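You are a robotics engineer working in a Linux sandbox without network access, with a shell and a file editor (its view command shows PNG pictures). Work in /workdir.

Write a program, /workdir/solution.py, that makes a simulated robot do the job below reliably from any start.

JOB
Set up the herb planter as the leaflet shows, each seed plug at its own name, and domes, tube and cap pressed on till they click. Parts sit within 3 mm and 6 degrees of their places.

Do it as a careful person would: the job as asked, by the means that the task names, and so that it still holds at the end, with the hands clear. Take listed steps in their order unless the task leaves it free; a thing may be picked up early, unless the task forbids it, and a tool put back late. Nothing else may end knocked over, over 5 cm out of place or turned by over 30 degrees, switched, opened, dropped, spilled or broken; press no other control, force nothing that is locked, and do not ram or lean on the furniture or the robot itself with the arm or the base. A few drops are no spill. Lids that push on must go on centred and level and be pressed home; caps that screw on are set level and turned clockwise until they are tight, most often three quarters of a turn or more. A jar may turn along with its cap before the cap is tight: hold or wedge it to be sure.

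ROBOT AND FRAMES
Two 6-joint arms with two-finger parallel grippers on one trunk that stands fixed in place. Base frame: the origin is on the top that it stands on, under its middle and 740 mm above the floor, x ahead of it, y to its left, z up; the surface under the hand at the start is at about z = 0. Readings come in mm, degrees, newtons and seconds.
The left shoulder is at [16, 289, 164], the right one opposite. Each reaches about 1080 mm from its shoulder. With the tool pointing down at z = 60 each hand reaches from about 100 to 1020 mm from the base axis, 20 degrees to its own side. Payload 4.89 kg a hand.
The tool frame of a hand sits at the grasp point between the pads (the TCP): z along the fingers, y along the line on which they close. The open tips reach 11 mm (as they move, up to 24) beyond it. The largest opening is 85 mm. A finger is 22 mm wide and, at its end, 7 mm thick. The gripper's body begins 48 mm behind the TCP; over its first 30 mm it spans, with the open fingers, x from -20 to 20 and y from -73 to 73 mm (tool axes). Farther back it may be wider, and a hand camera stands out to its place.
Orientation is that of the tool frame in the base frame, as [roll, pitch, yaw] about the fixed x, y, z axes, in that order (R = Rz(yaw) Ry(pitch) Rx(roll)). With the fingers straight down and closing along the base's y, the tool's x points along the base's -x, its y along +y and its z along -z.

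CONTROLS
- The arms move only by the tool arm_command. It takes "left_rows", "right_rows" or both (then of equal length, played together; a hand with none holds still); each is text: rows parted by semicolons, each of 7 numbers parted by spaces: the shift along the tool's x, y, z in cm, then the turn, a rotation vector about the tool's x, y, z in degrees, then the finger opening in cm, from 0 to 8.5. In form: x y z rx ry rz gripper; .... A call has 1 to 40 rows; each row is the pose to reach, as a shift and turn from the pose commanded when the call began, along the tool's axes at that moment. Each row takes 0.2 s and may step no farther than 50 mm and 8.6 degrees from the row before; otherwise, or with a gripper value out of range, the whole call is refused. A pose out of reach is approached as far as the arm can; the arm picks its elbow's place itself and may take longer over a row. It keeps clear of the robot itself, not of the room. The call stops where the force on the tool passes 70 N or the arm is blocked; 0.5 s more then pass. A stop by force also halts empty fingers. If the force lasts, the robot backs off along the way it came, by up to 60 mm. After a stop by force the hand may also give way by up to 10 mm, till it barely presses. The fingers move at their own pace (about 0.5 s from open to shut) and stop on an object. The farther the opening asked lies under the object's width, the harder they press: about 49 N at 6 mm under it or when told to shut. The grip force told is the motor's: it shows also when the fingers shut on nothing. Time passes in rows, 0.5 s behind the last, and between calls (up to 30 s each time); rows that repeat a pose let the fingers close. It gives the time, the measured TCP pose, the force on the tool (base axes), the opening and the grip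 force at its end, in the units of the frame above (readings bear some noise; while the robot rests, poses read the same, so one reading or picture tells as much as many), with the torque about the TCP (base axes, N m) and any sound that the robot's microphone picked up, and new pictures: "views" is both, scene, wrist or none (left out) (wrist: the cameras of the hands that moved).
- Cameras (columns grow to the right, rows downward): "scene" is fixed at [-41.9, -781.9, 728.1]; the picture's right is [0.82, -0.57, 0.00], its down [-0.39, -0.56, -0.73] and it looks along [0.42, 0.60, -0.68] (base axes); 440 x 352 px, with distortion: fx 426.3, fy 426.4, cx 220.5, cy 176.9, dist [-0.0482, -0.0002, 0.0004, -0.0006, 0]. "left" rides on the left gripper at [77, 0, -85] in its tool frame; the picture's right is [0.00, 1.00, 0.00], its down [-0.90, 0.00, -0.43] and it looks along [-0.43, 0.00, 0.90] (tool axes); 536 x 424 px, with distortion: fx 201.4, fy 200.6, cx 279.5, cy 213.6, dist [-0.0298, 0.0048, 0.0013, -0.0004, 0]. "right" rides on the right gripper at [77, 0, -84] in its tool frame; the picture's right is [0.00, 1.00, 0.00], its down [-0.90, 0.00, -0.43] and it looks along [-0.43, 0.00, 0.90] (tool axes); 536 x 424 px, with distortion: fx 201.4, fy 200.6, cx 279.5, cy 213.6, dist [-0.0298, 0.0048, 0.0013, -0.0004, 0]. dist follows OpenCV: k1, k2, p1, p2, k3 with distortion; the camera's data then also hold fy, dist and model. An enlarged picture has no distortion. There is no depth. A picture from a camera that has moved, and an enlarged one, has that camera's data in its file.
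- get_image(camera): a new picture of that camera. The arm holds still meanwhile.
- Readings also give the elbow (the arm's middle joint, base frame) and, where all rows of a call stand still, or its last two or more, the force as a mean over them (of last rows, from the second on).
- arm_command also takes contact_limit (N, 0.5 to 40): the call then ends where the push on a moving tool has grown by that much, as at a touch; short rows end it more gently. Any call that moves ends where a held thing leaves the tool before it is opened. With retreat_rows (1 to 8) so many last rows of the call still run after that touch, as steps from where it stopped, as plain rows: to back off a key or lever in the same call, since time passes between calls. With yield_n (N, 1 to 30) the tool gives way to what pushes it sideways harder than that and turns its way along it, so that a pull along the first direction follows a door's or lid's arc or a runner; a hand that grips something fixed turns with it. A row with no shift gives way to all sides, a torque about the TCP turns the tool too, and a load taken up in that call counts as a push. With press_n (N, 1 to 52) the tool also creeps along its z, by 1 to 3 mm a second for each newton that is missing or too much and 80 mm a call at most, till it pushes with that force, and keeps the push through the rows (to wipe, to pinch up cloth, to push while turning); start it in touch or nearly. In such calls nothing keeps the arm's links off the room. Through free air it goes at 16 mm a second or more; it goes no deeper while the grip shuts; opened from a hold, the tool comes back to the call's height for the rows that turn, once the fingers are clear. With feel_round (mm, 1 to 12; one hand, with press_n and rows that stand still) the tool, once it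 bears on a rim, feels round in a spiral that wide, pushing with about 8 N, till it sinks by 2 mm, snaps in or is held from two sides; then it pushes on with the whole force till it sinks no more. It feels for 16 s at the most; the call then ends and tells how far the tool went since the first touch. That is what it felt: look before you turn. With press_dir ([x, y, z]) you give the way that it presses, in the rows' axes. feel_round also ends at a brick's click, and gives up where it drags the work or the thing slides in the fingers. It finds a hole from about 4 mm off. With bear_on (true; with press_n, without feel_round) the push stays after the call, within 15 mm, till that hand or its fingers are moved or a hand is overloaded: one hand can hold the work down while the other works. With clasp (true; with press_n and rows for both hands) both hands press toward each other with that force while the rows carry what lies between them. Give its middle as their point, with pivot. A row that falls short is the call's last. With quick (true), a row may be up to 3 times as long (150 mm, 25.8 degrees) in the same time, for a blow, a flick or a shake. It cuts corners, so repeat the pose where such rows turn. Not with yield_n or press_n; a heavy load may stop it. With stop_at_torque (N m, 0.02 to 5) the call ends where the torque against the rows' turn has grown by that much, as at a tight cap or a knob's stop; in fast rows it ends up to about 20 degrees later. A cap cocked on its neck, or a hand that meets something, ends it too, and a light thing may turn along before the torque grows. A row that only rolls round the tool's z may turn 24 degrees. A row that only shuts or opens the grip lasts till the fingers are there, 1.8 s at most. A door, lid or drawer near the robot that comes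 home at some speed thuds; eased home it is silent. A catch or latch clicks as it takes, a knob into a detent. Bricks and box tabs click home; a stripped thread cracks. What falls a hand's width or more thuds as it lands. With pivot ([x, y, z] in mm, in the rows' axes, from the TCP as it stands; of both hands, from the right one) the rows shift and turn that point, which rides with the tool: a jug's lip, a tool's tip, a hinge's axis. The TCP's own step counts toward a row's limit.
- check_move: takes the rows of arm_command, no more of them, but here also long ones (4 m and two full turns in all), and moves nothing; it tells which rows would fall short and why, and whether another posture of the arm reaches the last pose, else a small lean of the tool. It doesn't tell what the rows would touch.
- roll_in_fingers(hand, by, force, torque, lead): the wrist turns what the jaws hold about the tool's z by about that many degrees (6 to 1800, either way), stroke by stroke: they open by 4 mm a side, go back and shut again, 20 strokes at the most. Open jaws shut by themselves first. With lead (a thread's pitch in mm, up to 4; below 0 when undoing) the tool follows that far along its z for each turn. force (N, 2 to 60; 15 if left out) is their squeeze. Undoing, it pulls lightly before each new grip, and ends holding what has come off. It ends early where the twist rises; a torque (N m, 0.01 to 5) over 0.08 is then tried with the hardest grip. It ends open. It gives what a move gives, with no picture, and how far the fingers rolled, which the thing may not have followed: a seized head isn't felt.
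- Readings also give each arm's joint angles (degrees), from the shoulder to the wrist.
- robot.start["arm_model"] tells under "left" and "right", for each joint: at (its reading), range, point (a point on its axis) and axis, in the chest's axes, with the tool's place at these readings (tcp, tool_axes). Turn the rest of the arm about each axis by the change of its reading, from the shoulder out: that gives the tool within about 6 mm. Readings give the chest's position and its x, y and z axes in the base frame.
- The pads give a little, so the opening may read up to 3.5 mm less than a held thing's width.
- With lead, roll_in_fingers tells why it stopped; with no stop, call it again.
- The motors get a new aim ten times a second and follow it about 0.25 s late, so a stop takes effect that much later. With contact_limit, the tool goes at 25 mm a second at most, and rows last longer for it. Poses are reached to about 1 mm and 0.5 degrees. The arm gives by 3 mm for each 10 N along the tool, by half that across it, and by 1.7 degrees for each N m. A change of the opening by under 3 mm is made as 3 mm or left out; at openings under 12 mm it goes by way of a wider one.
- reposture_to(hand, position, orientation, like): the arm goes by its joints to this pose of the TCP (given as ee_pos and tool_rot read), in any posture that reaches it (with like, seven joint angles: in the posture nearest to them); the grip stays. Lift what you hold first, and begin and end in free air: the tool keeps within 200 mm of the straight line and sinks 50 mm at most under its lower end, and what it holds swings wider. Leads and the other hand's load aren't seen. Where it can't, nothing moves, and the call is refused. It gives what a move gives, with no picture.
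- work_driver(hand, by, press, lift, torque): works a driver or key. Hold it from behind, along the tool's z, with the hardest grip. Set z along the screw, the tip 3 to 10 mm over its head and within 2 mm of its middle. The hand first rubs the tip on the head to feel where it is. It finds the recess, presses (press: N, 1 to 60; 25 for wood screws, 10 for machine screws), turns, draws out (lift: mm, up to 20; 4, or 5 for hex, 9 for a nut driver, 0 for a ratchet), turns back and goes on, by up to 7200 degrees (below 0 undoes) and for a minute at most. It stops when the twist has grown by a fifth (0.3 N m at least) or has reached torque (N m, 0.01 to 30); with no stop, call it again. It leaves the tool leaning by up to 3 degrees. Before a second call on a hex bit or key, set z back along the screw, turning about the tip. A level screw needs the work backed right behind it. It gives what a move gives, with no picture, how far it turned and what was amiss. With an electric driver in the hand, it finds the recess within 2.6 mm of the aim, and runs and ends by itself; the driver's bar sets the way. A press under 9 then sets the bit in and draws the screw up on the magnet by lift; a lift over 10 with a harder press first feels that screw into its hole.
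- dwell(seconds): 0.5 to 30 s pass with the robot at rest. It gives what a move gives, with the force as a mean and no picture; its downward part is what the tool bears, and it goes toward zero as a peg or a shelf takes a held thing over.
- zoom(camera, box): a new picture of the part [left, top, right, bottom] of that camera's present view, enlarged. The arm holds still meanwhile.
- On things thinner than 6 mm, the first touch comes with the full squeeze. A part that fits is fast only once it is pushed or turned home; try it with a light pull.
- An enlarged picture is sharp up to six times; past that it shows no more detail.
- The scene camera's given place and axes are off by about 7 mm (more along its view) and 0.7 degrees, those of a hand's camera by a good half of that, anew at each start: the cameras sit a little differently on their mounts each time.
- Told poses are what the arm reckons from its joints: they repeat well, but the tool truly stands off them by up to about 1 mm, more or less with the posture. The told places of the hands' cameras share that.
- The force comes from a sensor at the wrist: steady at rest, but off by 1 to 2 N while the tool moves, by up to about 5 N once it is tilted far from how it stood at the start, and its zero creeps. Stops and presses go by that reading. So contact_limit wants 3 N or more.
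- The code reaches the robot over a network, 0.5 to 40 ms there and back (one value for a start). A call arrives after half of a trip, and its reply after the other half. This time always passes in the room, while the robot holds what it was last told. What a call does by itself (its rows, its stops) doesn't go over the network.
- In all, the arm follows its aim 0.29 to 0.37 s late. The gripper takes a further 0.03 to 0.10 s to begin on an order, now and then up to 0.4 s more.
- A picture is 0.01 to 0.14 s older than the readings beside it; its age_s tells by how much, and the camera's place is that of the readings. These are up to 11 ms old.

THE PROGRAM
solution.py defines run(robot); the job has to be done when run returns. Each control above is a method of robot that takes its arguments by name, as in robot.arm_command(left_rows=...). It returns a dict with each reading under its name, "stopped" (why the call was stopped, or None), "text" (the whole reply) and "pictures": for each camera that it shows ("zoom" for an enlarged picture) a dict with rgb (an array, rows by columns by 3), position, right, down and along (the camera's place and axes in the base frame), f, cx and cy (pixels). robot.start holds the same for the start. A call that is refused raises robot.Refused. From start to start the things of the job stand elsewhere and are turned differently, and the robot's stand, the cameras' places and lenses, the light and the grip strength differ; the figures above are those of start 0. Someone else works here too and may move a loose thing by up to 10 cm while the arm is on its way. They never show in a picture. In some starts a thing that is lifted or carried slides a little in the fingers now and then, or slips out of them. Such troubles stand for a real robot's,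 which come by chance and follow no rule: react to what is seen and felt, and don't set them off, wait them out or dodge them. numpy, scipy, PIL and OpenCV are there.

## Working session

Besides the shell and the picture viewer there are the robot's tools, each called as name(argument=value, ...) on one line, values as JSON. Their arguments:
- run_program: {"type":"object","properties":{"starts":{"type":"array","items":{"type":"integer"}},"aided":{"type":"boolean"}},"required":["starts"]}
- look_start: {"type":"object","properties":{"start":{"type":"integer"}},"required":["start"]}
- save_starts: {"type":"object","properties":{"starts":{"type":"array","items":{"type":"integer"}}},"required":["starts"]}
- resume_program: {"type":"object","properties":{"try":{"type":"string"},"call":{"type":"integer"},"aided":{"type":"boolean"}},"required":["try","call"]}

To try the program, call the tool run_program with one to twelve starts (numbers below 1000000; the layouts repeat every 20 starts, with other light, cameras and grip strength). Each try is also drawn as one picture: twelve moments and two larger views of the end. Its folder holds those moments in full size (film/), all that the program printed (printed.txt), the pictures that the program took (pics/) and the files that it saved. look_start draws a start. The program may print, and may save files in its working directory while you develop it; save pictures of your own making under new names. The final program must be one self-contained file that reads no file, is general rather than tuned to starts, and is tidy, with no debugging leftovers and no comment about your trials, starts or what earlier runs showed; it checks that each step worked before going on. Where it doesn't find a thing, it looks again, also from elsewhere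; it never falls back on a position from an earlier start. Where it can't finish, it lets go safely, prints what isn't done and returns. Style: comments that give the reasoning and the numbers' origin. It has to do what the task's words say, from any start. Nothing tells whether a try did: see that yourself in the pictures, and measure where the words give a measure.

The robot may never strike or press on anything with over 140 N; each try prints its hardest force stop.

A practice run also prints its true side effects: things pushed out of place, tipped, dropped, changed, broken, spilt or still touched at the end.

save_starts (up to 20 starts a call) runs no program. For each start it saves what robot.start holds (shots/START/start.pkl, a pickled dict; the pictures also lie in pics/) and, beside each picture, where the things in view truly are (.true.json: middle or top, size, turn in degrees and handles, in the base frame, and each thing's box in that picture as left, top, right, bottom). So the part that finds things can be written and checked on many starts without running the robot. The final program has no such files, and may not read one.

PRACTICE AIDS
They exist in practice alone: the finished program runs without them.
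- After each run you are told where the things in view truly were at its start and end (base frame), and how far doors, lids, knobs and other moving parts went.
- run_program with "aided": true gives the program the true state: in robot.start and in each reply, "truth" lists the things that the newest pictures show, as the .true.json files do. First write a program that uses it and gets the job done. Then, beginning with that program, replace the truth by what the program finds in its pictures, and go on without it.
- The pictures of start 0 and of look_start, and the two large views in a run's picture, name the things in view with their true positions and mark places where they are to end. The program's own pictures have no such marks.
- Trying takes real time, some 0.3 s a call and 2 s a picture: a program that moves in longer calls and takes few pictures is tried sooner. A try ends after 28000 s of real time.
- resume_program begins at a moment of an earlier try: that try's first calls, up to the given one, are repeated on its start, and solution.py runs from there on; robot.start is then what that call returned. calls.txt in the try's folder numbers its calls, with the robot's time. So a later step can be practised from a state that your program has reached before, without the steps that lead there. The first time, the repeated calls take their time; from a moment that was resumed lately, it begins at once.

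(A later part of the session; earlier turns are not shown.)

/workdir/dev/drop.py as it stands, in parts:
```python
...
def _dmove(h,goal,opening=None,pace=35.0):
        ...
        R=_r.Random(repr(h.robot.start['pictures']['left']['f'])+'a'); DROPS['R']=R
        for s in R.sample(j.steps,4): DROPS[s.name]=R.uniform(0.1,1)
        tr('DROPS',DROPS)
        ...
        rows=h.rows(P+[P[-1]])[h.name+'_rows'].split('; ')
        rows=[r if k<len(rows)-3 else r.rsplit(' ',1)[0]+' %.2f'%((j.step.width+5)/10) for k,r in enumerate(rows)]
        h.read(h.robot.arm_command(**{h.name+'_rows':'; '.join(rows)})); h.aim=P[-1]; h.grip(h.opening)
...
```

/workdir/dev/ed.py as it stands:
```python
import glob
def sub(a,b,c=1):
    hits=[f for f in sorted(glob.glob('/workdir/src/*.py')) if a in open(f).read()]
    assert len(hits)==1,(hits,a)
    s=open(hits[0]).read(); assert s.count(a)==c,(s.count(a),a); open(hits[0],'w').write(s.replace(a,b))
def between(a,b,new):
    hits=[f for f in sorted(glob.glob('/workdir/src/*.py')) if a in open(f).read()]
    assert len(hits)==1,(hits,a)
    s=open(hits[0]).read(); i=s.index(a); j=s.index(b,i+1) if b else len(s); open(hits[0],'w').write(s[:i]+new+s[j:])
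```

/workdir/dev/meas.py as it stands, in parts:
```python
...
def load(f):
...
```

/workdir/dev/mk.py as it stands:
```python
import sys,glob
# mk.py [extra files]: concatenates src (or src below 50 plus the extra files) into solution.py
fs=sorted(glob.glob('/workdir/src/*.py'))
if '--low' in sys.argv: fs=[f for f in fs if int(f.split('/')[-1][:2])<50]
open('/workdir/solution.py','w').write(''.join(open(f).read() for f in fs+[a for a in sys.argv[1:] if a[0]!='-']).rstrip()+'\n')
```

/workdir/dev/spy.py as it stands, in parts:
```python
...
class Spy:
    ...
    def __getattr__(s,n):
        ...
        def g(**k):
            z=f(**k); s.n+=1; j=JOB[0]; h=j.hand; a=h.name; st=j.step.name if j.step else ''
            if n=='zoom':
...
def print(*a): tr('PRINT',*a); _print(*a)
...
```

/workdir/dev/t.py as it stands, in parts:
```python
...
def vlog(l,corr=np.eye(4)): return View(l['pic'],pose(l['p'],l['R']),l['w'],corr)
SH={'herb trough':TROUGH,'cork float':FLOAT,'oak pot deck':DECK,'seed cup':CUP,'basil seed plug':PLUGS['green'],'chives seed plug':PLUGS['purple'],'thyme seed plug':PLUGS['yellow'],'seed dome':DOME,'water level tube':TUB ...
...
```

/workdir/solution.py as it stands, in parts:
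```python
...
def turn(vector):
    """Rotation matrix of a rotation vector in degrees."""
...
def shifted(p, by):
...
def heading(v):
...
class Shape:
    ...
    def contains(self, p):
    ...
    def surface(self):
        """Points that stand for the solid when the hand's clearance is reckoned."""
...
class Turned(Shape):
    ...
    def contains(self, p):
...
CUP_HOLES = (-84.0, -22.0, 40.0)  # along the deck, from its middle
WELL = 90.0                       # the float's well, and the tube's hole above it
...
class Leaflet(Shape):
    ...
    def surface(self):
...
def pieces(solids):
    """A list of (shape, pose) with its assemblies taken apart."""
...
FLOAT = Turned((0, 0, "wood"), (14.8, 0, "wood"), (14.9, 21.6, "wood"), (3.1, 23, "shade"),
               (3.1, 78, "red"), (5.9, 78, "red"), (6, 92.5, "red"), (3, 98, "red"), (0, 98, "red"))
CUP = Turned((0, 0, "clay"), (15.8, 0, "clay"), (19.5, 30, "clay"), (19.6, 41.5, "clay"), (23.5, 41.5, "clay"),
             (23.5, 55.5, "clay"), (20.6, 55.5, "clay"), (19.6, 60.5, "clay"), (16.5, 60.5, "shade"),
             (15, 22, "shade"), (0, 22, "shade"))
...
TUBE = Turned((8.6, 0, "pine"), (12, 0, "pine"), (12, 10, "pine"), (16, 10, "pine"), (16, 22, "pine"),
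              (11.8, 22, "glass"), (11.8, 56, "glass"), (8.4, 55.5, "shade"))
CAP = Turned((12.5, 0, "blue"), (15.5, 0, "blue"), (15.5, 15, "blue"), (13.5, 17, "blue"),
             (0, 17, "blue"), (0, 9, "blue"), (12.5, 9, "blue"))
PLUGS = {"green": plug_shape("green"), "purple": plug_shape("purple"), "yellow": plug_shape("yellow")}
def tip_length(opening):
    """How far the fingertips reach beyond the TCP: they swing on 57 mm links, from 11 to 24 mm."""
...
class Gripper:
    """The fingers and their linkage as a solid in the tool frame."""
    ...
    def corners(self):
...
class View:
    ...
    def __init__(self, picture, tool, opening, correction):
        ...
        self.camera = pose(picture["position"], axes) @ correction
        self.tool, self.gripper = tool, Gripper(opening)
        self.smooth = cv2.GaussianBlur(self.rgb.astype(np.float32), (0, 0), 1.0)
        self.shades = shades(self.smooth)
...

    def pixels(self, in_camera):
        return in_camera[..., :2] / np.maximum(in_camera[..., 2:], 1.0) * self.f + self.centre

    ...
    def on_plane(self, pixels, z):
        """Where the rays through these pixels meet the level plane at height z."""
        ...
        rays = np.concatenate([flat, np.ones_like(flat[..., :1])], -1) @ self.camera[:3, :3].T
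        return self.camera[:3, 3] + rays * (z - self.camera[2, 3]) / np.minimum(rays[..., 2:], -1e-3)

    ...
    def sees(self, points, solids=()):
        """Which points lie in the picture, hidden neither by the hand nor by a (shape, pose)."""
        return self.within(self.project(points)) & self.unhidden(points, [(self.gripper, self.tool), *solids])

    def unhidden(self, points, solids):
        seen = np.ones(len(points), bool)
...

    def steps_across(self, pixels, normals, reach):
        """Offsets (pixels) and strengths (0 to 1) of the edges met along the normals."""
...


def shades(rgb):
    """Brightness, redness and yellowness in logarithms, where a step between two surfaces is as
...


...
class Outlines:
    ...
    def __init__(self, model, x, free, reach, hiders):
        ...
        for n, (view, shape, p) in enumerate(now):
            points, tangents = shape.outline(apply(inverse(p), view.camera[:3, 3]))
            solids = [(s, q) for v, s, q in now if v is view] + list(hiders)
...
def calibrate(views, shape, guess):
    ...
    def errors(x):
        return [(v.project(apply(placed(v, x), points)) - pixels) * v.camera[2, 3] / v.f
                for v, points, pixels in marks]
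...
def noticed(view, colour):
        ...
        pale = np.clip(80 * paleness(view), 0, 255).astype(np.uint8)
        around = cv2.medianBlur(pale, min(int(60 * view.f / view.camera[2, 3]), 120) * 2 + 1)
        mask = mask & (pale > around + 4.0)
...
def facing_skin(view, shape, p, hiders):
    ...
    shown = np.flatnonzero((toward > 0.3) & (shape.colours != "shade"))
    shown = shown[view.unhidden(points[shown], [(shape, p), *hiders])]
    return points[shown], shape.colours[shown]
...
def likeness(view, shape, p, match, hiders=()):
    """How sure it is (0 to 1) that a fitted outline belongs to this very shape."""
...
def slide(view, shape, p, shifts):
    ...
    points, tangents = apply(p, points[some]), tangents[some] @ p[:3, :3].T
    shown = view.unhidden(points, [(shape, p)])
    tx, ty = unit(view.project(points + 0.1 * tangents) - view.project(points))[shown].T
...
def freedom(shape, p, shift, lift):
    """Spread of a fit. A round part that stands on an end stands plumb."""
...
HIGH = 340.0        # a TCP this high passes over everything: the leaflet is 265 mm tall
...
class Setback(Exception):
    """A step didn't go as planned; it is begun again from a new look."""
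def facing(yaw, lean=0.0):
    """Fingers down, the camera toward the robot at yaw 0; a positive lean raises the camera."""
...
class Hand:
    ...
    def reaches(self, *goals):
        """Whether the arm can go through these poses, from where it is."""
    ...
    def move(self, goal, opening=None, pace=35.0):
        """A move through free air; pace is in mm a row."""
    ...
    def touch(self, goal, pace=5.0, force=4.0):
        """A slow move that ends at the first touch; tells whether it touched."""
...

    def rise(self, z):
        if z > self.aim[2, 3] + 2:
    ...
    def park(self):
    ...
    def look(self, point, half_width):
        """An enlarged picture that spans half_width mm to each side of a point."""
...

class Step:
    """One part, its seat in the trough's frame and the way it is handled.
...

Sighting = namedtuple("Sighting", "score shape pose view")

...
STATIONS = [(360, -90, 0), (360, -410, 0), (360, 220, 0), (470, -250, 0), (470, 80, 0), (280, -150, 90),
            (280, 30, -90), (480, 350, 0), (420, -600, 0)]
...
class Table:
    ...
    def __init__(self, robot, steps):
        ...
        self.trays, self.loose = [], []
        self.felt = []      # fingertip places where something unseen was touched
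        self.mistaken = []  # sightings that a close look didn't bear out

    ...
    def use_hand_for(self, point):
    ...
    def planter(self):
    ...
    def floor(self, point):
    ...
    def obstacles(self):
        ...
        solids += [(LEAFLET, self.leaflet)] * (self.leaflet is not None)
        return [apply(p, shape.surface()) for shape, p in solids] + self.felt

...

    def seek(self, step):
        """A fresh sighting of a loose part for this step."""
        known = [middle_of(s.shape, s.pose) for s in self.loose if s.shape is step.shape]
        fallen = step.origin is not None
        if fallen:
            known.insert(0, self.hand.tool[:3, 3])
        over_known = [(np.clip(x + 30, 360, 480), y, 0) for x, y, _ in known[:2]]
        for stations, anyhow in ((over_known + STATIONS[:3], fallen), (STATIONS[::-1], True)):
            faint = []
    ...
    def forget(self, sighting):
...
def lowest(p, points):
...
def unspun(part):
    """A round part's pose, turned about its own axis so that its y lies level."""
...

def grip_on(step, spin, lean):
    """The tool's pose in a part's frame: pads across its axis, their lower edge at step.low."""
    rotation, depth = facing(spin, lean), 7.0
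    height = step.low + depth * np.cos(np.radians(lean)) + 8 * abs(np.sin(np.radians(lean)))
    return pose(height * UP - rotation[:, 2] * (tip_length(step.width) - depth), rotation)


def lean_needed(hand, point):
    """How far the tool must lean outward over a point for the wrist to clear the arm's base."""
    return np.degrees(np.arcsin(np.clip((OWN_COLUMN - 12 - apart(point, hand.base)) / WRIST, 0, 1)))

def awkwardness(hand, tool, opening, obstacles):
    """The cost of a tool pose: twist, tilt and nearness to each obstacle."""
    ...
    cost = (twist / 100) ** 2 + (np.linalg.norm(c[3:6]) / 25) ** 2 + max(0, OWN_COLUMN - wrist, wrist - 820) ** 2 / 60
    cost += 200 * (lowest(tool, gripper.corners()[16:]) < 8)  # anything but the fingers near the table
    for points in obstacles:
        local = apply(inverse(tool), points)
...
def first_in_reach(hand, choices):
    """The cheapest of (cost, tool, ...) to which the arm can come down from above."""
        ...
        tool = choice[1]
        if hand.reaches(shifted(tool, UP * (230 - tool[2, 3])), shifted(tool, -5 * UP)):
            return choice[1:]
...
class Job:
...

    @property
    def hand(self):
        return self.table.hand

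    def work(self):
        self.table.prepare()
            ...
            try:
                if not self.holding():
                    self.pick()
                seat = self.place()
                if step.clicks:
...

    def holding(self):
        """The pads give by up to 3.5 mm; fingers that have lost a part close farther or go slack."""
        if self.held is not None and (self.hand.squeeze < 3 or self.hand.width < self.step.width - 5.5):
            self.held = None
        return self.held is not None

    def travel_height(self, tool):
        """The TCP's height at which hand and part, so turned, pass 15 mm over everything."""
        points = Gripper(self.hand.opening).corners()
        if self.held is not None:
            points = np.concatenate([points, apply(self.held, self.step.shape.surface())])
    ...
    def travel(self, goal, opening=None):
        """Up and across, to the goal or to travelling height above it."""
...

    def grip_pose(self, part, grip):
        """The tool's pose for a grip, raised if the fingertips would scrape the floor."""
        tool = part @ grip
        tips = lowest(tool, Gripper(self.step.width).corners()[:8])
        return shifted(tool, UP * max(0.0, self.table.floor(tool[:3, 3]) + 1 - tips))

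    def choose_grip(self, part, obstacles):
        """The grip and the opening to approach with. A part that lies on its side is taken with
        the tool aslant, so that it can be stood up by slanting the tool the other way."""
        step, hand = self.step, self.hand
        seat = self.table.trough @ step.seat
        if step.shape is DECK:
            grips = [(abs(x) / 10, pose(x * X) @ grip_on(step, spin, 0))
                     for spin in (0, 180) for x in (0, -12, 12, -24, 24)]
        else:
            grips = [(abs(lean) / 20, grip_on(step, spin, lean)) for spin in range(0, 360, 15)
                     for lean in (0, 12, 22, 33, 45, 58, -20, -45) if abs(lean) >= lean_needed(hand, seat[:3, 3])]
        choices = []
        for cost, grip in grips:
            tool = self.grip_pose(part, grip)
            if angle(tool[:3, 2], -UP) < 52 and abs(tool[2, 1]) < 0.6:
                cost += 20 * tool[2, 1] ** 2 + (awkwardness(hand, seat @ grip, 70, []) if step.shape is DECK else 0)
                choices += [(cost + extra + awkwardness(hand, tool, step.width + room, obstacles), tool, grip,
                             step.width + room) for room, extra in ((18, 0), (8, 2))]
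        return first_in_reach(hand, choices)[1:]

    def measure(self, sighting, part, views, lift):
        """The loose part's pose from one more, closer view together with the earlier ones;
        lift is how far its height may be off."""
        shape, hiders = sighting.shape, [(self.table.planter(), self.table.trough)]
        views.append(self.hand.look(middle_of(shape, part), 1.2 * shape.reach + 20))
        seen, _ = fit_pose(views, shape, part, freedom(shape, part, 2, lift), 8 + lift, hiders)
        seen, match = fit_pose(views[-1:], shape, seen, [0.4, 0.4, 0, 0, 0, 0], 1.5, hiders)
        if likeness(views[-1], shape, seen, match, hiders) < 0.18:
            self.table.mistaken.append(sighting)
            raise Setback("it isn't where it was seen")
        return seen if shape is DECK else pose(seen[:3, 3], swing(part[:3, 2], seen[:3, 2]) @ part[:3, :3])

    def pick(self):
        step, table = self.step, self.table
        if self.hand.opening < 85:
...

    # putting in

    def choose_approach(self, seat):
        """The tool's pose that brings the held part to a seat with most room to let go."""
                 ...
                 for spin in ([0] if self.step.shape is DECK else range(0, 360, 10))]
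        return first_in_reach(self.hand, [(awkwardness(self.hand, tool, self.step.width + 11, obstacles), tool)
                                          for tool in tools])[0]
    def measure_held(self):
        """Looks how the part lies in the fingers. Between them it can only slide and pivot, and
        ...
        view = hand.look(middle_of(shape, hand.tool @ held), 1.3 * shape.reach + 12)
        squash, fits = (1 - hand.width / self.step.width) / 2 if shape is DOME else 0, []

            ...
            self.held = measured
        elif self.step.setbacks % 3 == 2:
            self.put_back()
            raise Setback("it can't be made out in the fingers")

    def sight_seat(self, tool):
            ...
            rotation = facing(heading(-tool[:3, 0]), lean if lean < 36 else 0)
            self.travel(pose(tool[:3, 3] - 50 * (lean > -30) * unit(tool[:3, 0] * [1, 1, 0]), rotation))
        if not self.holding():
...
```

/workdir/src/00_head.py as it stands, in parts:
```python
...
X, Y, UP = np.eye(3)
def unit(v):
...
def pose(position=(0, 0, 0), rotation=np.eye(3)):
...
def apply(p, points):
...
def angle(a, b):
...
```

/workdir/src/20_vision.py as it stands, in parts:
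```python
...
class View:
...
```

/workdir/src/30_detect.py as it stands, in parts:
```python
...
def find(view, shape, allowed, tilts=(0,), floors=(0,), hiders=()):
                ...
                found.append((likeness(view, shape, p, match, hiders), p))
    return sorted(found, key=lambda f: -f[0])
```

View /workdir/pics/a.png

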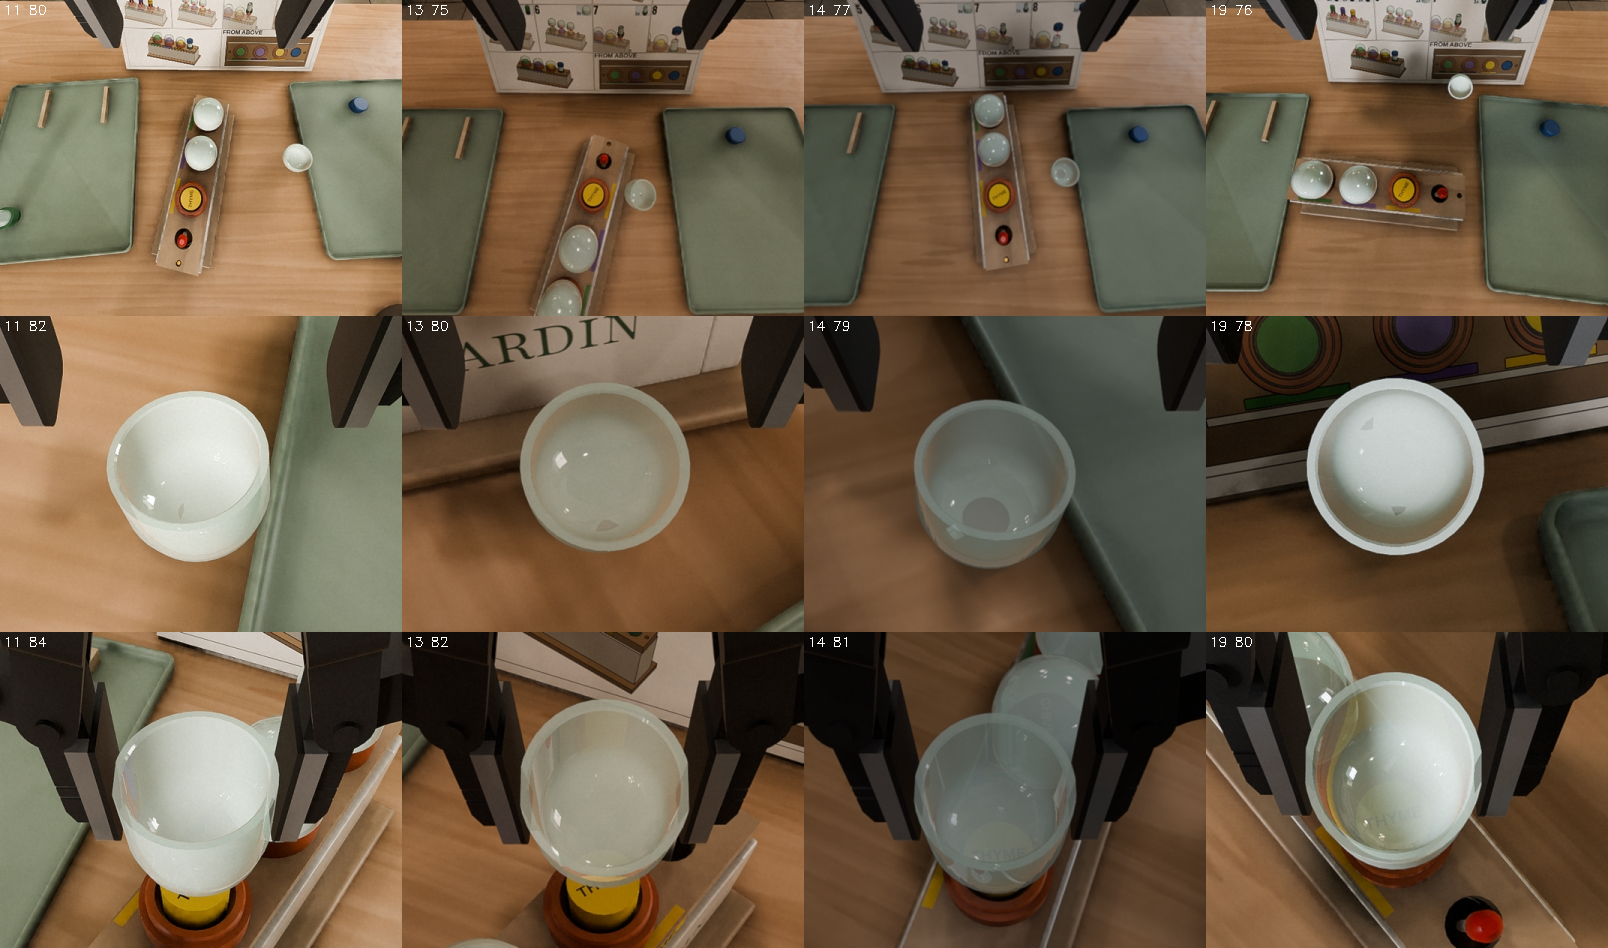

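```bash
cd /workdir && python - <<'E'
exec(open('/workdir/dev/ed.py').read())
sub('''    return sorted(found, key=lambda f: -f[0])
''','''    return sorted(found, key=lambda f: -f[0])


def way_up(views, shape, guess, hiders):
    """A fallen round part's pose from close views. From afar a dome or a cap looks much the same
    either way up, so the fit is begun from all round, and the best starts are carried on."""
    middle = apply(guess, shape.middle)
    axes = [UP, -UP, *spokes(10), *unit(spokes(7) + UP), *unit(spokes(7) - UP)]
    poses = [guess] + [pose(middle - axis * shape.middle[2], swing(UP, axis)) for axis in axes]
    for shift, tilt, kept in ((3, 15, 8), (2, 8, 3), (1, 3, 1)):
        fits = [fit_pose(views, shape, p, [shift] * 3 + [tilt] * 3, 3 * shift, hiders) for p in poses]
        fits.sort(key=lambda f: -f[1] * colour_match(views[-1], shape, f[0], hiders))
        poses = [p for p, _ in fits[:kept]]
    return poses[0]
''')
E
cat > dev/e9.py <<'E'
exec(open('/workdir/dev/t.py').read())
st={s.name:s for s in leaflet_steps()}
for run in sorted(glob.glob('/workdir/runs/016_*')):
    L=pickle.load(open(f'{run}/log.pkl','rb')); seen=set()
    for k,l in enumerate(L):
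        if 'pick/measure' in l['tag'] and l['p'][2]>185 and 'pick/measure' in L[k+1]['tag'] and l['tag'] not in seen:
            seen.add(l['tag']); shape=st[l['tag'].split(' pick')[0]].shape
            if shape is DECK: continue
            T=[t for t in l['truth'] if SH.get(t['name']) is shape and apart(t['centre'],l['p'])<60]
            if not T: continue
            V=[vlog(a,a['corr']) for a in L[k-1:k+1]]
            g=pose(np.array(T[0]['centre'])-shape.middle+[2,-2,2]); t=time.time()
            ms=[]; _f=fit_pose
            def fit_pose(*a):
                r=_f(*a); ms.append((round(angle(r[0][:3,2],UP)),round(r[1],2))); return r
            p=way_up(V,shape,g,[]); fit_pose=_f
            print(run[-2:],l['tag'][:10],T[0]['tilt'],round(angle(p[:3,2],UP)),middle_of(shape,p)-T[0]['centre'],round(time.time()-t),ms[27:35])
E
python dev/e9.py
```

```text
11 float pick 97 99 [-1.21  0.29  2.09] 4 [(99, 0.52), (99, 0.53), (113, 0.22), (79, 0.24), (136, 0.13), (100, 0.09), (61, 0.16), (130, 0.06)]
11 green plug 0 0 [-0.12  0.16  0.61] 2 [(0, 0.81), (0, 0.81), (13, 0.47), (51, 0.18), (35, 0.24), (48, 0.16), (72, 0.15), (114, 0.15)]
11 dome 3 pic 172 8 [-0.85  2.32 16.42] 2 [(8, 0.71), (8, 0.72), (172, 0.63), (40, 0.52), (65, 0.43), (41, 0.5), (74, 0.42), (70, 0.44)]
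13 float pick 0 0 [ 0.47  0.35 -0.15] 3 [(0, 0.63), (0, 0.63), (0, 0.64), (134, 0.09), (122, 0.12), (141, 0.09), (168, 0.12), (131, 0.13)]
13 green plug 0 0 [-0.58 -0.08 -0.  ] 3 [(0, 0.81), (0, 0.81), (20, 0.37), (17, 0.31), (16, 0.3), (29, 0.15), (144, 0.24), (23, 0.19)]
13 dome 3 pic 160 18 [-1.45 -4.4  13.59] 3 [(18, 0.72), (18, 0.71), (160, 0.6), (160, 0.59), (32, 0.47), (44, 0.46), (43, 0.5), (30, 0.47)]
14 float pick 0 0 [-0.43 -0.83  0.58] 2 [(0, 0.69), (0, 0.67), (138, 0.12), (175, 0.21), (24, 0.17), (139, 0.1), (147, 0.1), (140, 0.1)]
14 green plug 0 0 [0.08 0.33 1.06] 1 [(0, 0.83), (0, 0.84), (16, 0.33), (35, 0.18), (34, 0.2), (139, 0.21), (27, 0.19), (145, 0.21)]
14 dome 3 pic 180 4 [-1.07 -0.03 18.14] 1 [(4, 0.69), (4, 0.69), (40, 0.52), (39, 0.51), (163, 0.5), (41, 0.49), (81, 0.51), (72, 0.42)]
15 float pick 0 0 [0.36 0.34 0.41] 2 [(0, 0.5), (0, 0.49), (136, 0.12), (38, 0.13), (140, 0.12), (87, 0.1), (135, 0.09), (140, 0.09)]
15 green plug 0 0 [0.2  0.03 1.2 ] 2 [(0, 0.84), (0, 0.83), (16, 0.34), (34, 0.22), (26, 0.22), (23, 0.2), (30, 0.19), (42, 0.23)]
15 dome 3 pic 0 1 [-0.11  0.04  1.8 ] 1 [(1, 0.91), (1, 0.91), (1, 0.91), (38, 0.62), (174, 0.43), (68, 0.41), (49, 0.4), (53, 0.41)]
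15 cap pick/m 0 1 [-0.27 -0.13  0.12] 2 [(1, 0.79), (1, 0.78), (1, 0.8), (179, 0.54), (1, 0.79), (2, 0.7), (178, 0.51), (177, 0.51)]
16 float pick 0 0 [ 0.07  0.06 -0.5 ] 2 [(0, 0.42), (0, 0.41), (92, 0.12), (135, 0.11), (70, 0.09), (94, 0.1), (158, 0.16), (94, 0.06)]
16 green plug 90 90 [ 0.61  0.59 -0.13] 2 [(90, 0.76), (90, 0.75), (90, 0.75), (126, 0.2), (23, 0.19), (32, 0.2), (141, 0.14), (25, 0.18)]
16 dome 3 pic 1 1 [0.07 0.96 1.77] 1 [(1, 0.68), (1, 0.68), (1, 0.69), (1, 0.67), (1, 0.68), (1, 0.67), (65, 0.4), (70, 0.4)]
16 cap pick/m 0 0 [ 0.01  0.56 -0.04] 2 [(0, 0.77), (0, 0.77), (0, 0.77), (179, 0.56), (178, 0.55), (0, 0.77), (0, 0.76), (55, 0.39)]
17 float pick 0 0 [ 0.27  0.03 -0.97] 2 [(0, 0.68), (0, 0.68), (5, 0.31), (139, 0.12), (140, 0.11), (85, 0.12), (74, 0.1), (149, 0.08)]
17 green plug 90 90 [-0.71 -0.05 -0.92] 1 [(90, 0.72), (90, 0.72), (90, 0.72), (141, 0.19), (142, 0.21), (48, 0.26), (40, 0.21), (22, 0.14)]
17 dome 3 pic 180 3 [-0.53  0.48 17.54] 2 [(3, 0.72), (3, 0.72), (41, 0.45), (39, 0.48), (175, 0.43), (162, 0.41), (68, 0.38), (68, 0.37)]
19 float pick 97 96 [-0.82  0.16  0.59] 2 [(96, 0.54), (96, 0.54), (99, 0.46), (68, 0.19), (64, 0.14), (103, 0.16), (130, 0.1), (50, 0.11)]
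19 green plug 0 0 [-0.89  0.06  0.82] 1 [(0, 0.73), (0, 0.72), (0, 0.73), (36, 0.27), (36, 0.24), (17, 0.25), (17, 0.27), (30, 0.15)]
19 dome 3 pic 135 135 [0.41 0.3  0.52] 2 [(135, 0.65), (135, 0.66), (25, 0.56), (12, 0.58), (13, 0.56), (32, 0.52), (32, 0.55), (49, 0.53)]
t2 float pick 0 0 [ 0.61 -0.44 -0.87] 3 [(0, 0.56), (0, 0.56), (0, 0.56), (134, 0.11), (136, 0.11), (144, 0.09), (88, 0.09), (140, 0.09)]
t2 green plug 90 90 [ 0.26  2.75 -1.12] 2 [(90, 0.76), (90, 0.76), (90, 0.76), (90, 0.77), (58, 0.24), (61, 0.17), (160, 0.14), (160, 0.13)]
```

```bash
cd /workdir && sed -i 's/L\[k-1:k+1\]/L[k-1:k+2]/; s/if shape is DECK: continue/if shape not in (DOME,CAP): continue/' dev/e9.py && python dev/e9.py
```

```text
11 dome 3 pic 172 172 [-0.17  0.31  0.29] 4 [(172, 0.64), (3, 0.5), (3, 0.5), (44, 0.46), (47, 0.47), (64, 0.39), (32, 0.43), (66, 0.41)]
13 dome 3 pic 160 160 [ 0.21  0.2  -0.19] 3 [(160, 0.57), (160, 0.57), (19, 0.58), (19, 0.59), (49, 0.45), (49, 0.44), (33, 0.38), (160, 0.57)]
14 dome 3 pic 180 180 [-0.29 -0.11  0.43] 2 [(180, 0.59), (7, 0.53), (8, 0.54), (43, 0.46), (71, 0.45), (71, 0.43), (14, 0.43), (11, 0.44)]
15 dome 3 pic 0 1 [ 0.4  -0.03  0.47] 2 [(0, 0.87), (0, 0.87), (0, 0.87), (74, 0.46), (26, 0.43), (69, 0.4), (74, 0.39), (69, 0.41)]
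15 cap pick/m 0 0 [-0.07 -0.15 -0.53] 3 [(0, 0.8), (0, 0.8), (0, 0.8), (1, 0.8), (180, 0.56), (0, 0.79), (1, 0.79), (180, 0.56)]
16 dome 3 pic 1 1 [0.18 0.95 1.43] 3 [(1, 0.67), (1, 0.68), (1, 0.68), (2, 0.67), (72, 0.34), (31, 0.33), (1, 0.68), (61, 0.38)]
16 cap pick/m 0 0 [0.   0.64 0.09] 3 [(0, 0.74), (0, 0.74), (0, 0.75), (180, 0.54), (0, 0.75), (0, 0.74), (180, 0.55), (180, 0.54)]
17 dome 3 pic 180 3 [-0.44  0.29 16.63] 2 [(3, 0.62), (3, 0.63), (179, 0.53), (45, 0.46), (45, 0.43), (67, 0.37), (67, 0.36), (67, 0.34)]
19 dome 3 pic 135 135 [0.48 0.25 0.3 ] 2 [(135, 0.6), (135, 0.6), (10, 0.48), (10, 0.49), (32, 0.41), (39, 0.42), (32, 0.43), (87, 0.42)]
```

```bash
cd /workdir && cat > dev/e10.py <<'E'
exec(open('/workdir/dev/t.py').read())
ims=[]
for r,k in ((11,82),(13,80),(14,79),(19,78)):
    L=pickle.load(open(f'/workdir/runs/016_start{r}/log.pkl','rb')); V=[vlog(a,a['corr']) for a in L[k-2:k+1]]
    T=[t for t in L[k]['truth'] if t['name']=='seed dome' and t['tilt']>90][0]
    p=way_up(V,DOME,pose(np.array(T['centre'])-DOME.middle),[]); v=V[-1]
    out=[]
    for rr in np.arange(19,25,0.25):
        s=spokes(90); a=sample(v.shades,v.project(apply(p,s*(rr-0.15)))[None]); b=sample(v.shades,v.project(apply(p,s*(rr+0.15)))[None])
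        out.append(np.linalg.norm(a-b,axis=2).mean()*100)
    print(r,round(angle(p[:3,2],UP)),np.round(out).astype(int))
print(np.arange(19,25,0.25))
E
python dev/e10.py
```

```text
11 172 [ 1  1  1  1  1  2  2  2  3  3  3  1  0  0  1  2  5 14 20 15  7  3  2  2]
13 20 [2 2 2 2 2 2 2 2 2 1 1 1 1 2 3 3 4 5 7 8 7 5 4 4]
14 180 [ 1  1  1  2  3  4  4  4  3  3  2  1  0  0  1  2  6 14 19 16  8  4  2  2]
19 135 [ 2  2  2  2  5  9 12 11  8  6  3  1  0  0  0  1 11 35 56 49 23  8  4  4]
[19.   19.25 19.5  19.75 20.   20.25 20.5  20.75 21.   21.25 21.5  21.75 22.   22.25 22.5  22.75 23.   23.25 23.5  23.75 24.   24.25 24.5  24.75]
```

```bash
cd /workdir && python - <<'E'
exec(open('/workdir/dev/ed.py').read())
between('DOME = Turned(','TUBE = ','''DOME = Turned((0, 0, "glass"), (23.5, 0, "glass"), (23.4, 19.5, "glass"), (21.9, 26.3, "glass"), (20.3, 29.1, "glass"),
              (16.6, 32.3, "glass"), (11.8, 34.6, "glass"), (6, 36, "glass"), (0, 36.5, "glass"))
''')
E
python dev/e9.py
```

```text
11 dome 3 pic 172 172 [-0.21  0.28  0.41] 3 [(172, 0.74), (3, 0.5), (3, 0.5), (44, 0.46), (47, 0.47), (153, 0.48), (64, 0.42), (32, 0.43)]
13 dome 3 pic 160 160 [ 0.17  0.17 -0.12] 2 [(160, 0.79), (160, 0.79), (19, 0.58), (19, 0.59), (49, 0.45), (49, 0.44), (160, 0.79), (33, 0.38)]
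14 dome 3 pic 180 180 [-0.36 -0.12  0.62] 2 [(180, 0.76), (7, 0.53), (8, 0.54), (43, 0.46), (167, 0.48), (71, 0.45), (71, 0.43), (14, 0.43)]
15 dome 3 pic 0 1 [ 0.4  -0.03  0.47] 2 [(0, 0.87), (0, 0.87), (0, 0.87), (74, 0.46), (26, 0.43), (178, 0.41), (69, 0.4), (74, 0.39)]
15 cap pick/m 0 0 [-0.07 -0.15 -0.53] 3 [(0, 0.8), (0, 0.8), (0, 0.8), (1, 0.8), (180, 0.56), (0, 0.79), (1, 0.79), (180, 0.56)]
16 dome 3 pic 1 1 [0.18 0.95 1.43] 2 [(1, 0.67), (1, 0.68), (1, 0.68), (2, 0.67), (171, 0.4), (114, 0.36), (31, 0.33), (70, 0.26)]
16 cap pick/m 0 0 [0.   0.64 0.09] 3 [(0, 0.74), (0, 0.74), (0, 0.75), (180, 0.54), (0, 0.75), (0, 0.74), (180, 0.55), (180, 0.54)]
17 dome 3 pic 180 179 [0.04 0.24 0.28] 2 [(179, 0.72), (3, 0.62), (3, 0.63), (45, 0.46), (45, 0.43), (67, 0.37), (151, 0.35), (67, 0.36)]
19 dome 3 pic 135 135 [0.44 0.24 0.34] 2 [(135, 0.79), (135, 0.79), (10, 0.48), (10, 0.49), (32, 0.41), (66, 0.41), (39, 0.42), (32, 0.43)]
```

```bash
cd /workdir && python - <<'E'
exec(open('/workdir/dev/ed.py').read())
between('class Step:','Sighting = namedtuple','''Hold = namedtuple("Hold", "width height")  # between the jaws, and of the pads over the part's foot


class Step:
    """One part, its seat in the trough's frame and the way it is handled.

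    It is put in by its top; the waist is for picking it up when it has fallen. slack: how far
    above its seat it may stand and still be within the seat's lead-in; squeeze: how far under
    its width the jaws are told to close."""

    def __init__(self, name, shape, x, z, bearer, top, waist, slack, squeeze=10, clicks=False):
        self.name, self.shape, self.seat, self.bearer = name, shape, pose((x, 0, z)), bearer
        self.top, self.waist, self.slack, self.squeeze, self.clicks = top, waist, slack, squeeze, clicks
        self.done, self.setbacks = False, 0
        self.origin = None  # where it was last picked up

    def hold(self, grip):
        """The hold that goes with a tool's pose in the part's frame (or the other way round)."""
        return self.top if grip[2, 2] < -0.5 else self.waist


def leaflet_steps():
    # Rigid parts get the full grip; the plugs are soft and the domes thin, so they get less.
    cork = Step("float", FLOAT, WELL, 16, None, Hold(12, 81), Hold(30, 11), 5)
    deck = Step("deck", DECK, 0, 70, None, Hold(56, 8.5), None, 3)
    cups = [Step(f"cup {n}", CUP, x, 40.5, deck, Hold(47, 50), Hold(39, 26), 5) for n, x in enumerate(CUP_HOLES, 1)]
    plugs = [Step(f"{colour} plug", shape, 0, 62.5, None, Hold(27, 45), Hold(27, 20), 7, squeeze=3)
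             for colour, shape in PLUGS.items()]
    domes = [Step(f"dome {n}", DOME, cup.seat[0, 3], 96, cup, Hold(47, 12), Hold(47, 10), 2.3, squeeze=7, clicks=True)
             for n, cup in enumerate(cups, 1)]
    tube = Step("tube", TUBE, WELL, 72, deck, Hold(24, 34), Hold(32, 13), 4, clicks=True)
    cap = Step("cap", CAP, WELL, 119, tube, Hold(31, 10), Hold(31, 7), 4, clicks=True)
    return [cork, deck, *cups, *plugs, *domes, tube, cap]


''')
sub('''        self.felt = []      # fingertip places where something unseen was touched
''','''        self.blocked = []   # tool poses on the way to which something unseen was touched
''')
sub(' for shape, p in solids] + self.felt',' for shape, p in solids]')
sub('''        fallen = step.origin is not None
        if fallen:
            known.insert(0, self.hand.tool[:3, 3])
''','''        if step.origin is not None:
            known.insert(0, self.hand.tool[:3, 3])
''')
sub('(over_known + STATIONS[:3], fallen)','(over_known + STATIONS[:3], self.may_have_fallen(step.shape))')
sub('''    def seek(self, step):''','''    def may_have_fallen(self, shape):
        return any(step.setbacks for step in self.steps if step.shape is shape)

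    def seek(self, step):''')
# unhidden as a function of the eye
between('''    def unhidden(self, points, solids):''','    def steps_across','')
sub('''def shades(rgb):''','''def unhidden(eye, points, solids):
    """Which points no (shape, pose) hides from an eye."""
    seen = np.ones(len(points), bool)
    rays = unit(eye - points)
    for shape, p in pieces(solids):
        start, way = apply(inverse(p), points), rays @ p[:3, :3]
        nearest = ((shape.middle - start) * way).sum(1)
        half = shape.reach ** 2 - ((start + nearest[:, None] * way - shape.middle) ** 2).sum(1)
        cut = np.flatnonzero(seen & (half > 0))
        half = np.sqrt(half[cut])
        first = np.maximum(nearest[cut] - half, 0.7)
        steps = np.linspace(first, np.clip(nearest[cut] + half, first, first + 170), 70, axis=1)
        seen[cut] = ~shape.contains(start[cut, None] + steps[..., None] * way[cut, None]).any(1)
    return seen


def shades(rgb):''')
sub('& self.unhidden(points, [','& unhidden(self.eye, points, [')
sub('view.unhidden(points[shown]','unhidden(view.eye, points[shown]')
sub('view.unhidden(points, [','unhidden(view.eye, points, [')
sub('''        self.tool, self.gripper = tool, Gripper(opening)
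''','''        self.eye, self.tool, self.gripper = self.camera[:3, 3], tool, Gripper(opening)
''')
for f in glob.glob('/workdir/src/*.py'):
    s=open(f).read()
    s=s.replace('view.camera[:3, 3]','view.eye').replace('view.camera[2, 3]','view.eye[2]').replace('v.camera[2, 3]','v.eye[2]').replace('return self.camera[:3, 3] + rays * (z - self.camera[2, 3])','return self.eye + rays * (z - self.eye[2])')
    open(f,'w').write(s)
sub('''self.eye, self.tool, self.gripper = self.camera[:3, 3], tool, Gripper(opening)''','''self.tool, self.gripper = tool, Gripper(opening)''')
sub('''    def pixels(self, in_camera):''','''    @property
    def eye(self):
        return self.camera[:3, 3]

    def pixels(self, in_camera):''')
sub('''    def rise(self, z):''','''    def grasps(self):
        """Empty fingers reach the opening asked for and go slack."""
        return self.squeeze > 3 and self.width > self.opening + 1

    def rise(self, z):''')

between('def grip_on(','def lean_needed','''def grip_on(step, spin, lean):
    """The tool's pose in a part's frame, with the pads across its axis and 7 mm of their length
    past the hold. Leaning pads go a little higher, so that their corners reach no lower."""
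    rotation = facing(spin, lean)
    hold = step.hold(rotation)
    height = hold.height + 6 * abs(rotation[2, 0]) * (hold is step.top)
    return pose(height * UP - rotation[:, 2] * (tip_length(hold.width) - 7), rotation)


''')
sub('''    cost += 200 * (lowest(tool, gripper.corners()[16:]) < 8)  # anything but the fingers near the table
''','''    if lowest(tool, gripper.corners()[16:]) < 8:  # anything but the fingers near the table
        return np.inf
''')
sub('''        if hand.reaches(shifted(tool, UP * (230''','''        if choice[0] < np.inf and hand.reaches(shifted(tool, UP * (230''')
sub('''                if not self.holding():
                    self.pick()
''','''                if self.holding() and step.setbacks % 3 == 0:  # perhaps it isn't held as it seems
                    self.put_back()
                if not self.holding():
                    self.pick()
                if step.hold(self.held) is step.waist:
                    self.hand_over()
''')
between('    def holding(self):','    def travel_height','''    def holding(self):
        if not self.hand.grasps():
            self.held = None
        return self.held is not None

    def check_hold(self):
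        if not self.holding():
            raise Setback("it slipped out of the fingers")

''')
sub('''            if not self.holding():
                raise Setback("it slipped out of the fingers")
            return 0''','''            self.check_hold()
            return 0''')
sub('''        if not self.holding():
            raise Setback("it slipped out of the fingers")
        top =''','''        self.check_hold()
        top =''')
between('    def grip_pose(self','    # putting in','''    def grip_pose(self, part, grip):
        """The tool's pose for a grip, raised if the fingertips would scrape the floor."""
        tool = part @ grip
        tips = lowest(tool, Gripper(self.step.hold(grip).width).corners()[:8])
        return shifted(tool, UP * max(0.0, self.table.floor(tool[:3, 3]) + 1 - tips))

    def choose_grip(self, part):
        """The grip and the opening to approach with. A part that lies on its side can be stood up
        if it is taken aslant; a grip by the waist costs more, as the other hand has to take over."""
        step, hand, table = self.step, self.hand, self.table
        seat, obstacles = table.trough @ step.seat, table.obstacles()
        if step.shape is DECK:
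            grips = [pose(x * X) @ grip_on(step, spin, 0) for spin in (0, 180) for x in (0, -12, 12, -24, 24)]
            grips = [(abs(grip[0, 3]) / 10 + awkwardness(hand, seat @ grip, 70, []), grip) for grip in grips]
        else:
            leans = [lean for lean in (0, 12, 22, 33, 45, -20) if max(lean, 0) >= lean_needed(hand, seat[:3, 3])]
            grips = [(min(abs(lean) / 20, 4), grip_on(step, spin, lean))
                     for spin in range(0, 360, 15) for lean in leans + [-75, -90, -105, -120, -135, -150]]
        choices = []
        for cost, grip in grips:
            tool, width = self.grip_pose(part, grip), step.hold(grip).width
            if angle(tool[:3, 2], -UP) < 52 and abs(tool[2, 1]) < 0.6:
                changes = [inverse(tool) @ failed for failed in table.blocked]
                cost += 20 * tool[2, 1] ** 2 + 25 * sum(
                    np.linalg.norm(c[:3, 3]) < 10 and min(abs(c[1, 1]), c[2, 2]) > 0.93 for c in changes)
                choices += [(cost + extra + awkwardness(hand, tool, width + room, obstacles), tool, grip, width + room)
                            for room, extra in ((18, 0), (8, 2))]
        return first_in_reach(hand, choices)[1:]

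    def measure(self, sighting, part, views, lift):
        """The loose part's pose from one more, closer view together with the earlier ones;
        lift is how far its height may be off."""
        shape, hiders = sighting.shape, [(self.table.planter(), self.table.trough)]
        views.append(self.hand.look(middle_of(shape, part), 1.2 * shape.reach + 20))
        seen, _ = fit_pose(views, shape, part, freedom(shape, part, 2, lift), 8 + lift, hiders)
        seen, match = fit_pose(views[-1:], shape, seen, [0.4, 0.4, 0, 0, 0, 0], 1.5, hiders)
        if likeness(views[-1], shape, seen, match, hiders) < 0.18 * 0.9 ** self.step.setbacks:
            self.table.mistaken.append(sighting)
            raise Setback("it isn't where it was seen")
        return seen if shape is DECK else pose(seen[:3, 3], swing(part[:3, 2], seen[:3, 2]) @ part[:3, :3])

    def size_up(self, sighting, views):
        """How a fallen round part lies, from two slanting views between the open fingers."""
        hand, hiders = self.hand, [(self.table.planter(), self.table.trough)]
        middle, obstacles = middle_of(sighting.shape, sighting.pose), self.table.obstacles()
        for _ in range(2):
            choices = []
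            for rotation in map(facing, range(0, 360, 20)):
                tool = pose(middle + (180 - middle[2]) * (UP + 0.8 * rotation[:, 0]), rotation)
                hidden = ~unhidden((tool @ hand.mount)[:3, 3], middle + 20 * spokes(8), hiders)
                cost = 20 * hidden.mean() + 10 * any(angle(v.tool[:3, 0], tool[:3, 0]) < 70 for v in views[1:])
                choices.append((cost + awkwardness(hand, tool, 85, obstacles), tool))
            self.travel(first_in_reach(hand, choices)[0], 85)
            views.append(hand.look(middle, 1.2 * sighting.shape.reach + 40))
        return way_up(views, sighting.shape, sighting.pose, hiders)

    def locate(self, sighting, views):
        """The sighted part's pose, well enough to bring the fingers near."""
        shape, part, table = sighting.shape, sighting.pose, self.table
        middle, gap = middle_of(shape, part), part[2, 3] - table.floor(part[:3, 3])
        if shape is DECK:
            self.travel(pose(middle * [1, 1, 0] + max(190, middle[2] + 130) * UP, self.overhead(middle)))
            return self.measure(sighting, part, views, 6)
        if part[2, 2] < 0.995 or gap > 15 or table.may_have_fallen(shape):
            return unspun(self.size_up(sighting, views))
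        # One view tells little about its height, but it stands on the floor.
        return unspun(shifted(part, views[0].on_plane(views[0].project(middle), middle[2] - gap) - middle))

    def pick(self):
        step, table = self.step, self.table
        if self.hand.opening < 85:
            self.hand.grip(85)
        sighting = table.seek(step)
        table.forget(sighting)
        table.use_hand_for(sighting.pose[:3, 3])
        hand, views = self.hand, [sighting.view]
        part = self.locate(sighting, views)
        grip, opening = self.choose_grip(part)
        tool, top = self.grip_pose(part, grip), apply(part, step.shape.surface())[:, 2].max()
        above = shifted(tool, UP * (top + 15 - lowest(tool, Gripper(opening).corners())))
        self.travel(above, opening)
        hand.move(above, pace=20)
        part = self.measure(sighting, part, views, 1)
        tool = self.grip_pose(part, grip)
        hand.move(shifted(tool, UP * (hand.aim[2, 3] - tool[2, 3] - 8)))
        if hand.touch(tool) and hand.tool[2, 3] > tool[2, 3] + 2:
            table.blocked.append(tool)
            raise Setback("the fingers met something on the way down")
        self.held = self.close_on(hand, part)
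        step.origin = part

    def close_on(self, hand, part):
        """Shuts a hand on the part; gives the part's pose in its tool frame."""
        held = inverse(hand.tool) @ part
        hold, opening = self.step.hold(held), hand.opening
        hand.grip(hold.width - self.step.squeeze)
        if not (hand.grasps() and -6 < hand.width - hold.width < 3):
            hand.grip(opening)
            raise Setback("the fingers didn't close on it")
        return shifted(held, -Y * apply(held, hold.height * UP)[1])  # the jaws centre it

    def meeting(self, taker):
        """Where the holding hand offers the part, and the other hand's grip on its top. The jaws
        cross, and the tools form a V high over the table, where neither wrist is stretched."""
        giver, own = self.hand, inverse(self.held)
        lean = lean_needed(taker, (self.table.trough @ self.step.seat)[:3, 3])
        ways = list(itertools.product((0, -30, 30), (380, 440), (0, 180)))
        for yaw, x, spin in np.roll(ways, -self.step.setbacks, axis=0):
            grip = grip_on(self.step, heading(own[:3, 1]) + spin, lean)
            across, up = unit(grip[:3, 2] - own[:3, 2]) * giver.side, -unit(grip[:3, 2] + own[:3, 2])
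            part = pose((x, 0, HIGH - 60), turn(yaw * UP) @ [np.cross(across, up), across, up])
            if giver.reaches(part @ own) and taker.reaches(part @ grip @ pose(-80 * UP), part @ grip):
                return part @ own, grip
        raise Setback("the hands can't meet")

    def hand_over(self):
        table, giver = self.table, self.hand
        idle = taker = table.left if giver is table.right else table.right
        giver.rise(HIGH - 60)
        offer, grip = self.meeting(taker)
        giver.move(offer)
        self.check_hold()
        self.measure_held()
        try:
            part = giver.tool @ self.held
            taker.move(part @ grip @ pose(-80 * UP), self.step.top.width + 12)
            taker.touch(part @ grip)
            self.held = self.close_on(taker, part)
            table.hand, idle = taker, giver
            giver.grip(giver.width + 12)
        finally:
            idle.move(idle.aim @ pose(-80 * UP), pace=15)
            idle.park()

    def overhead(self, point, yaw=0.0):
        """Tool axes as near to plumb as the arm allows over a point."""
        lean = lean_needed(self.hand, point)
        return facing(heading(point - self.hand.base) - 20 * self.hand.side, lean + 4) if lean else facing(yaw)

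    def release(self):
        self.hand.grip(self.step.hold(self.held).width + 11)
        self.held = None

    def put_back(self):
        """Sets the held part down where it came from, which is known to be free and firm."""
        step, hand, spot = self.step, self.hand, self.step.origin
        if step.shape is not DECK and step.hold(self.held) is step.top:  # upright, however it lay
            spot = pose((*middle_of(step.shape, spot)[:2], lowest(spot, step.shape.surface())))
        tool = self.choose_approach(spot)
        self.travel(tool)
        hand.move(shifted(tool, 25 * UP), pace=15)
        hand.touch(shifted(tool, -8 * UP))
        self.release()
        hand.rise(self.travel_height(hand.aim))

''')
sub('awkwardness(self.hand, tool, self.step.width + 11, obstacles)','awkwardness(self.hand, tool, self.hand.width + 12, obstacles)')
sub('hand.width / self.step.width','hand.width / self.step.top.width')
sub('''        elif self.step.setbacks % 3 == 2:
            self.put_back()
            raise Setback("it can't be made out in the fingers")
''','')
sub(' - 50 * (lean > -30) * unit',' - 50 * unit')
E
sed -i 's/j.step.width+5/h.width+9/; s/repr(h.robot.start\[.pictures.\]\[.left.\]\[.f.\])+.a./repr(h.robot.start["pictures"]["left"]["rgb"].sum())+SEED/; s/for s in R.sample(j.steps,4)/for s in CHOOSE(R,j.steps)/' dev/drop.py
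cat >> dev/drop.py <<'E'
SEED='a'
CHOOSE=lambda R,S:[R.choice(S[:2]),R.choice(S[2:5]),R.choice(S[5:8]),R.choice(S[8:11]),S[11],S[12]]
E
sed -i "s/j=JOB\[0\]; h=j.hand; a=h.name/j=JOB[0]; h=j.table.left if 'left_rows' in k else j.table.right if 'right_rows' in k else j.hand; a=h.name/" dev/spy.py
grep -n "step.width\|step.low\|closing" src/*.py; python dev/mk.py dev/spy.py dev/drop.py && python -c "import solution" && python -m pyflakes solution.py 2>&1 | head
```

```text
python3.13: No module named pyflakes
```

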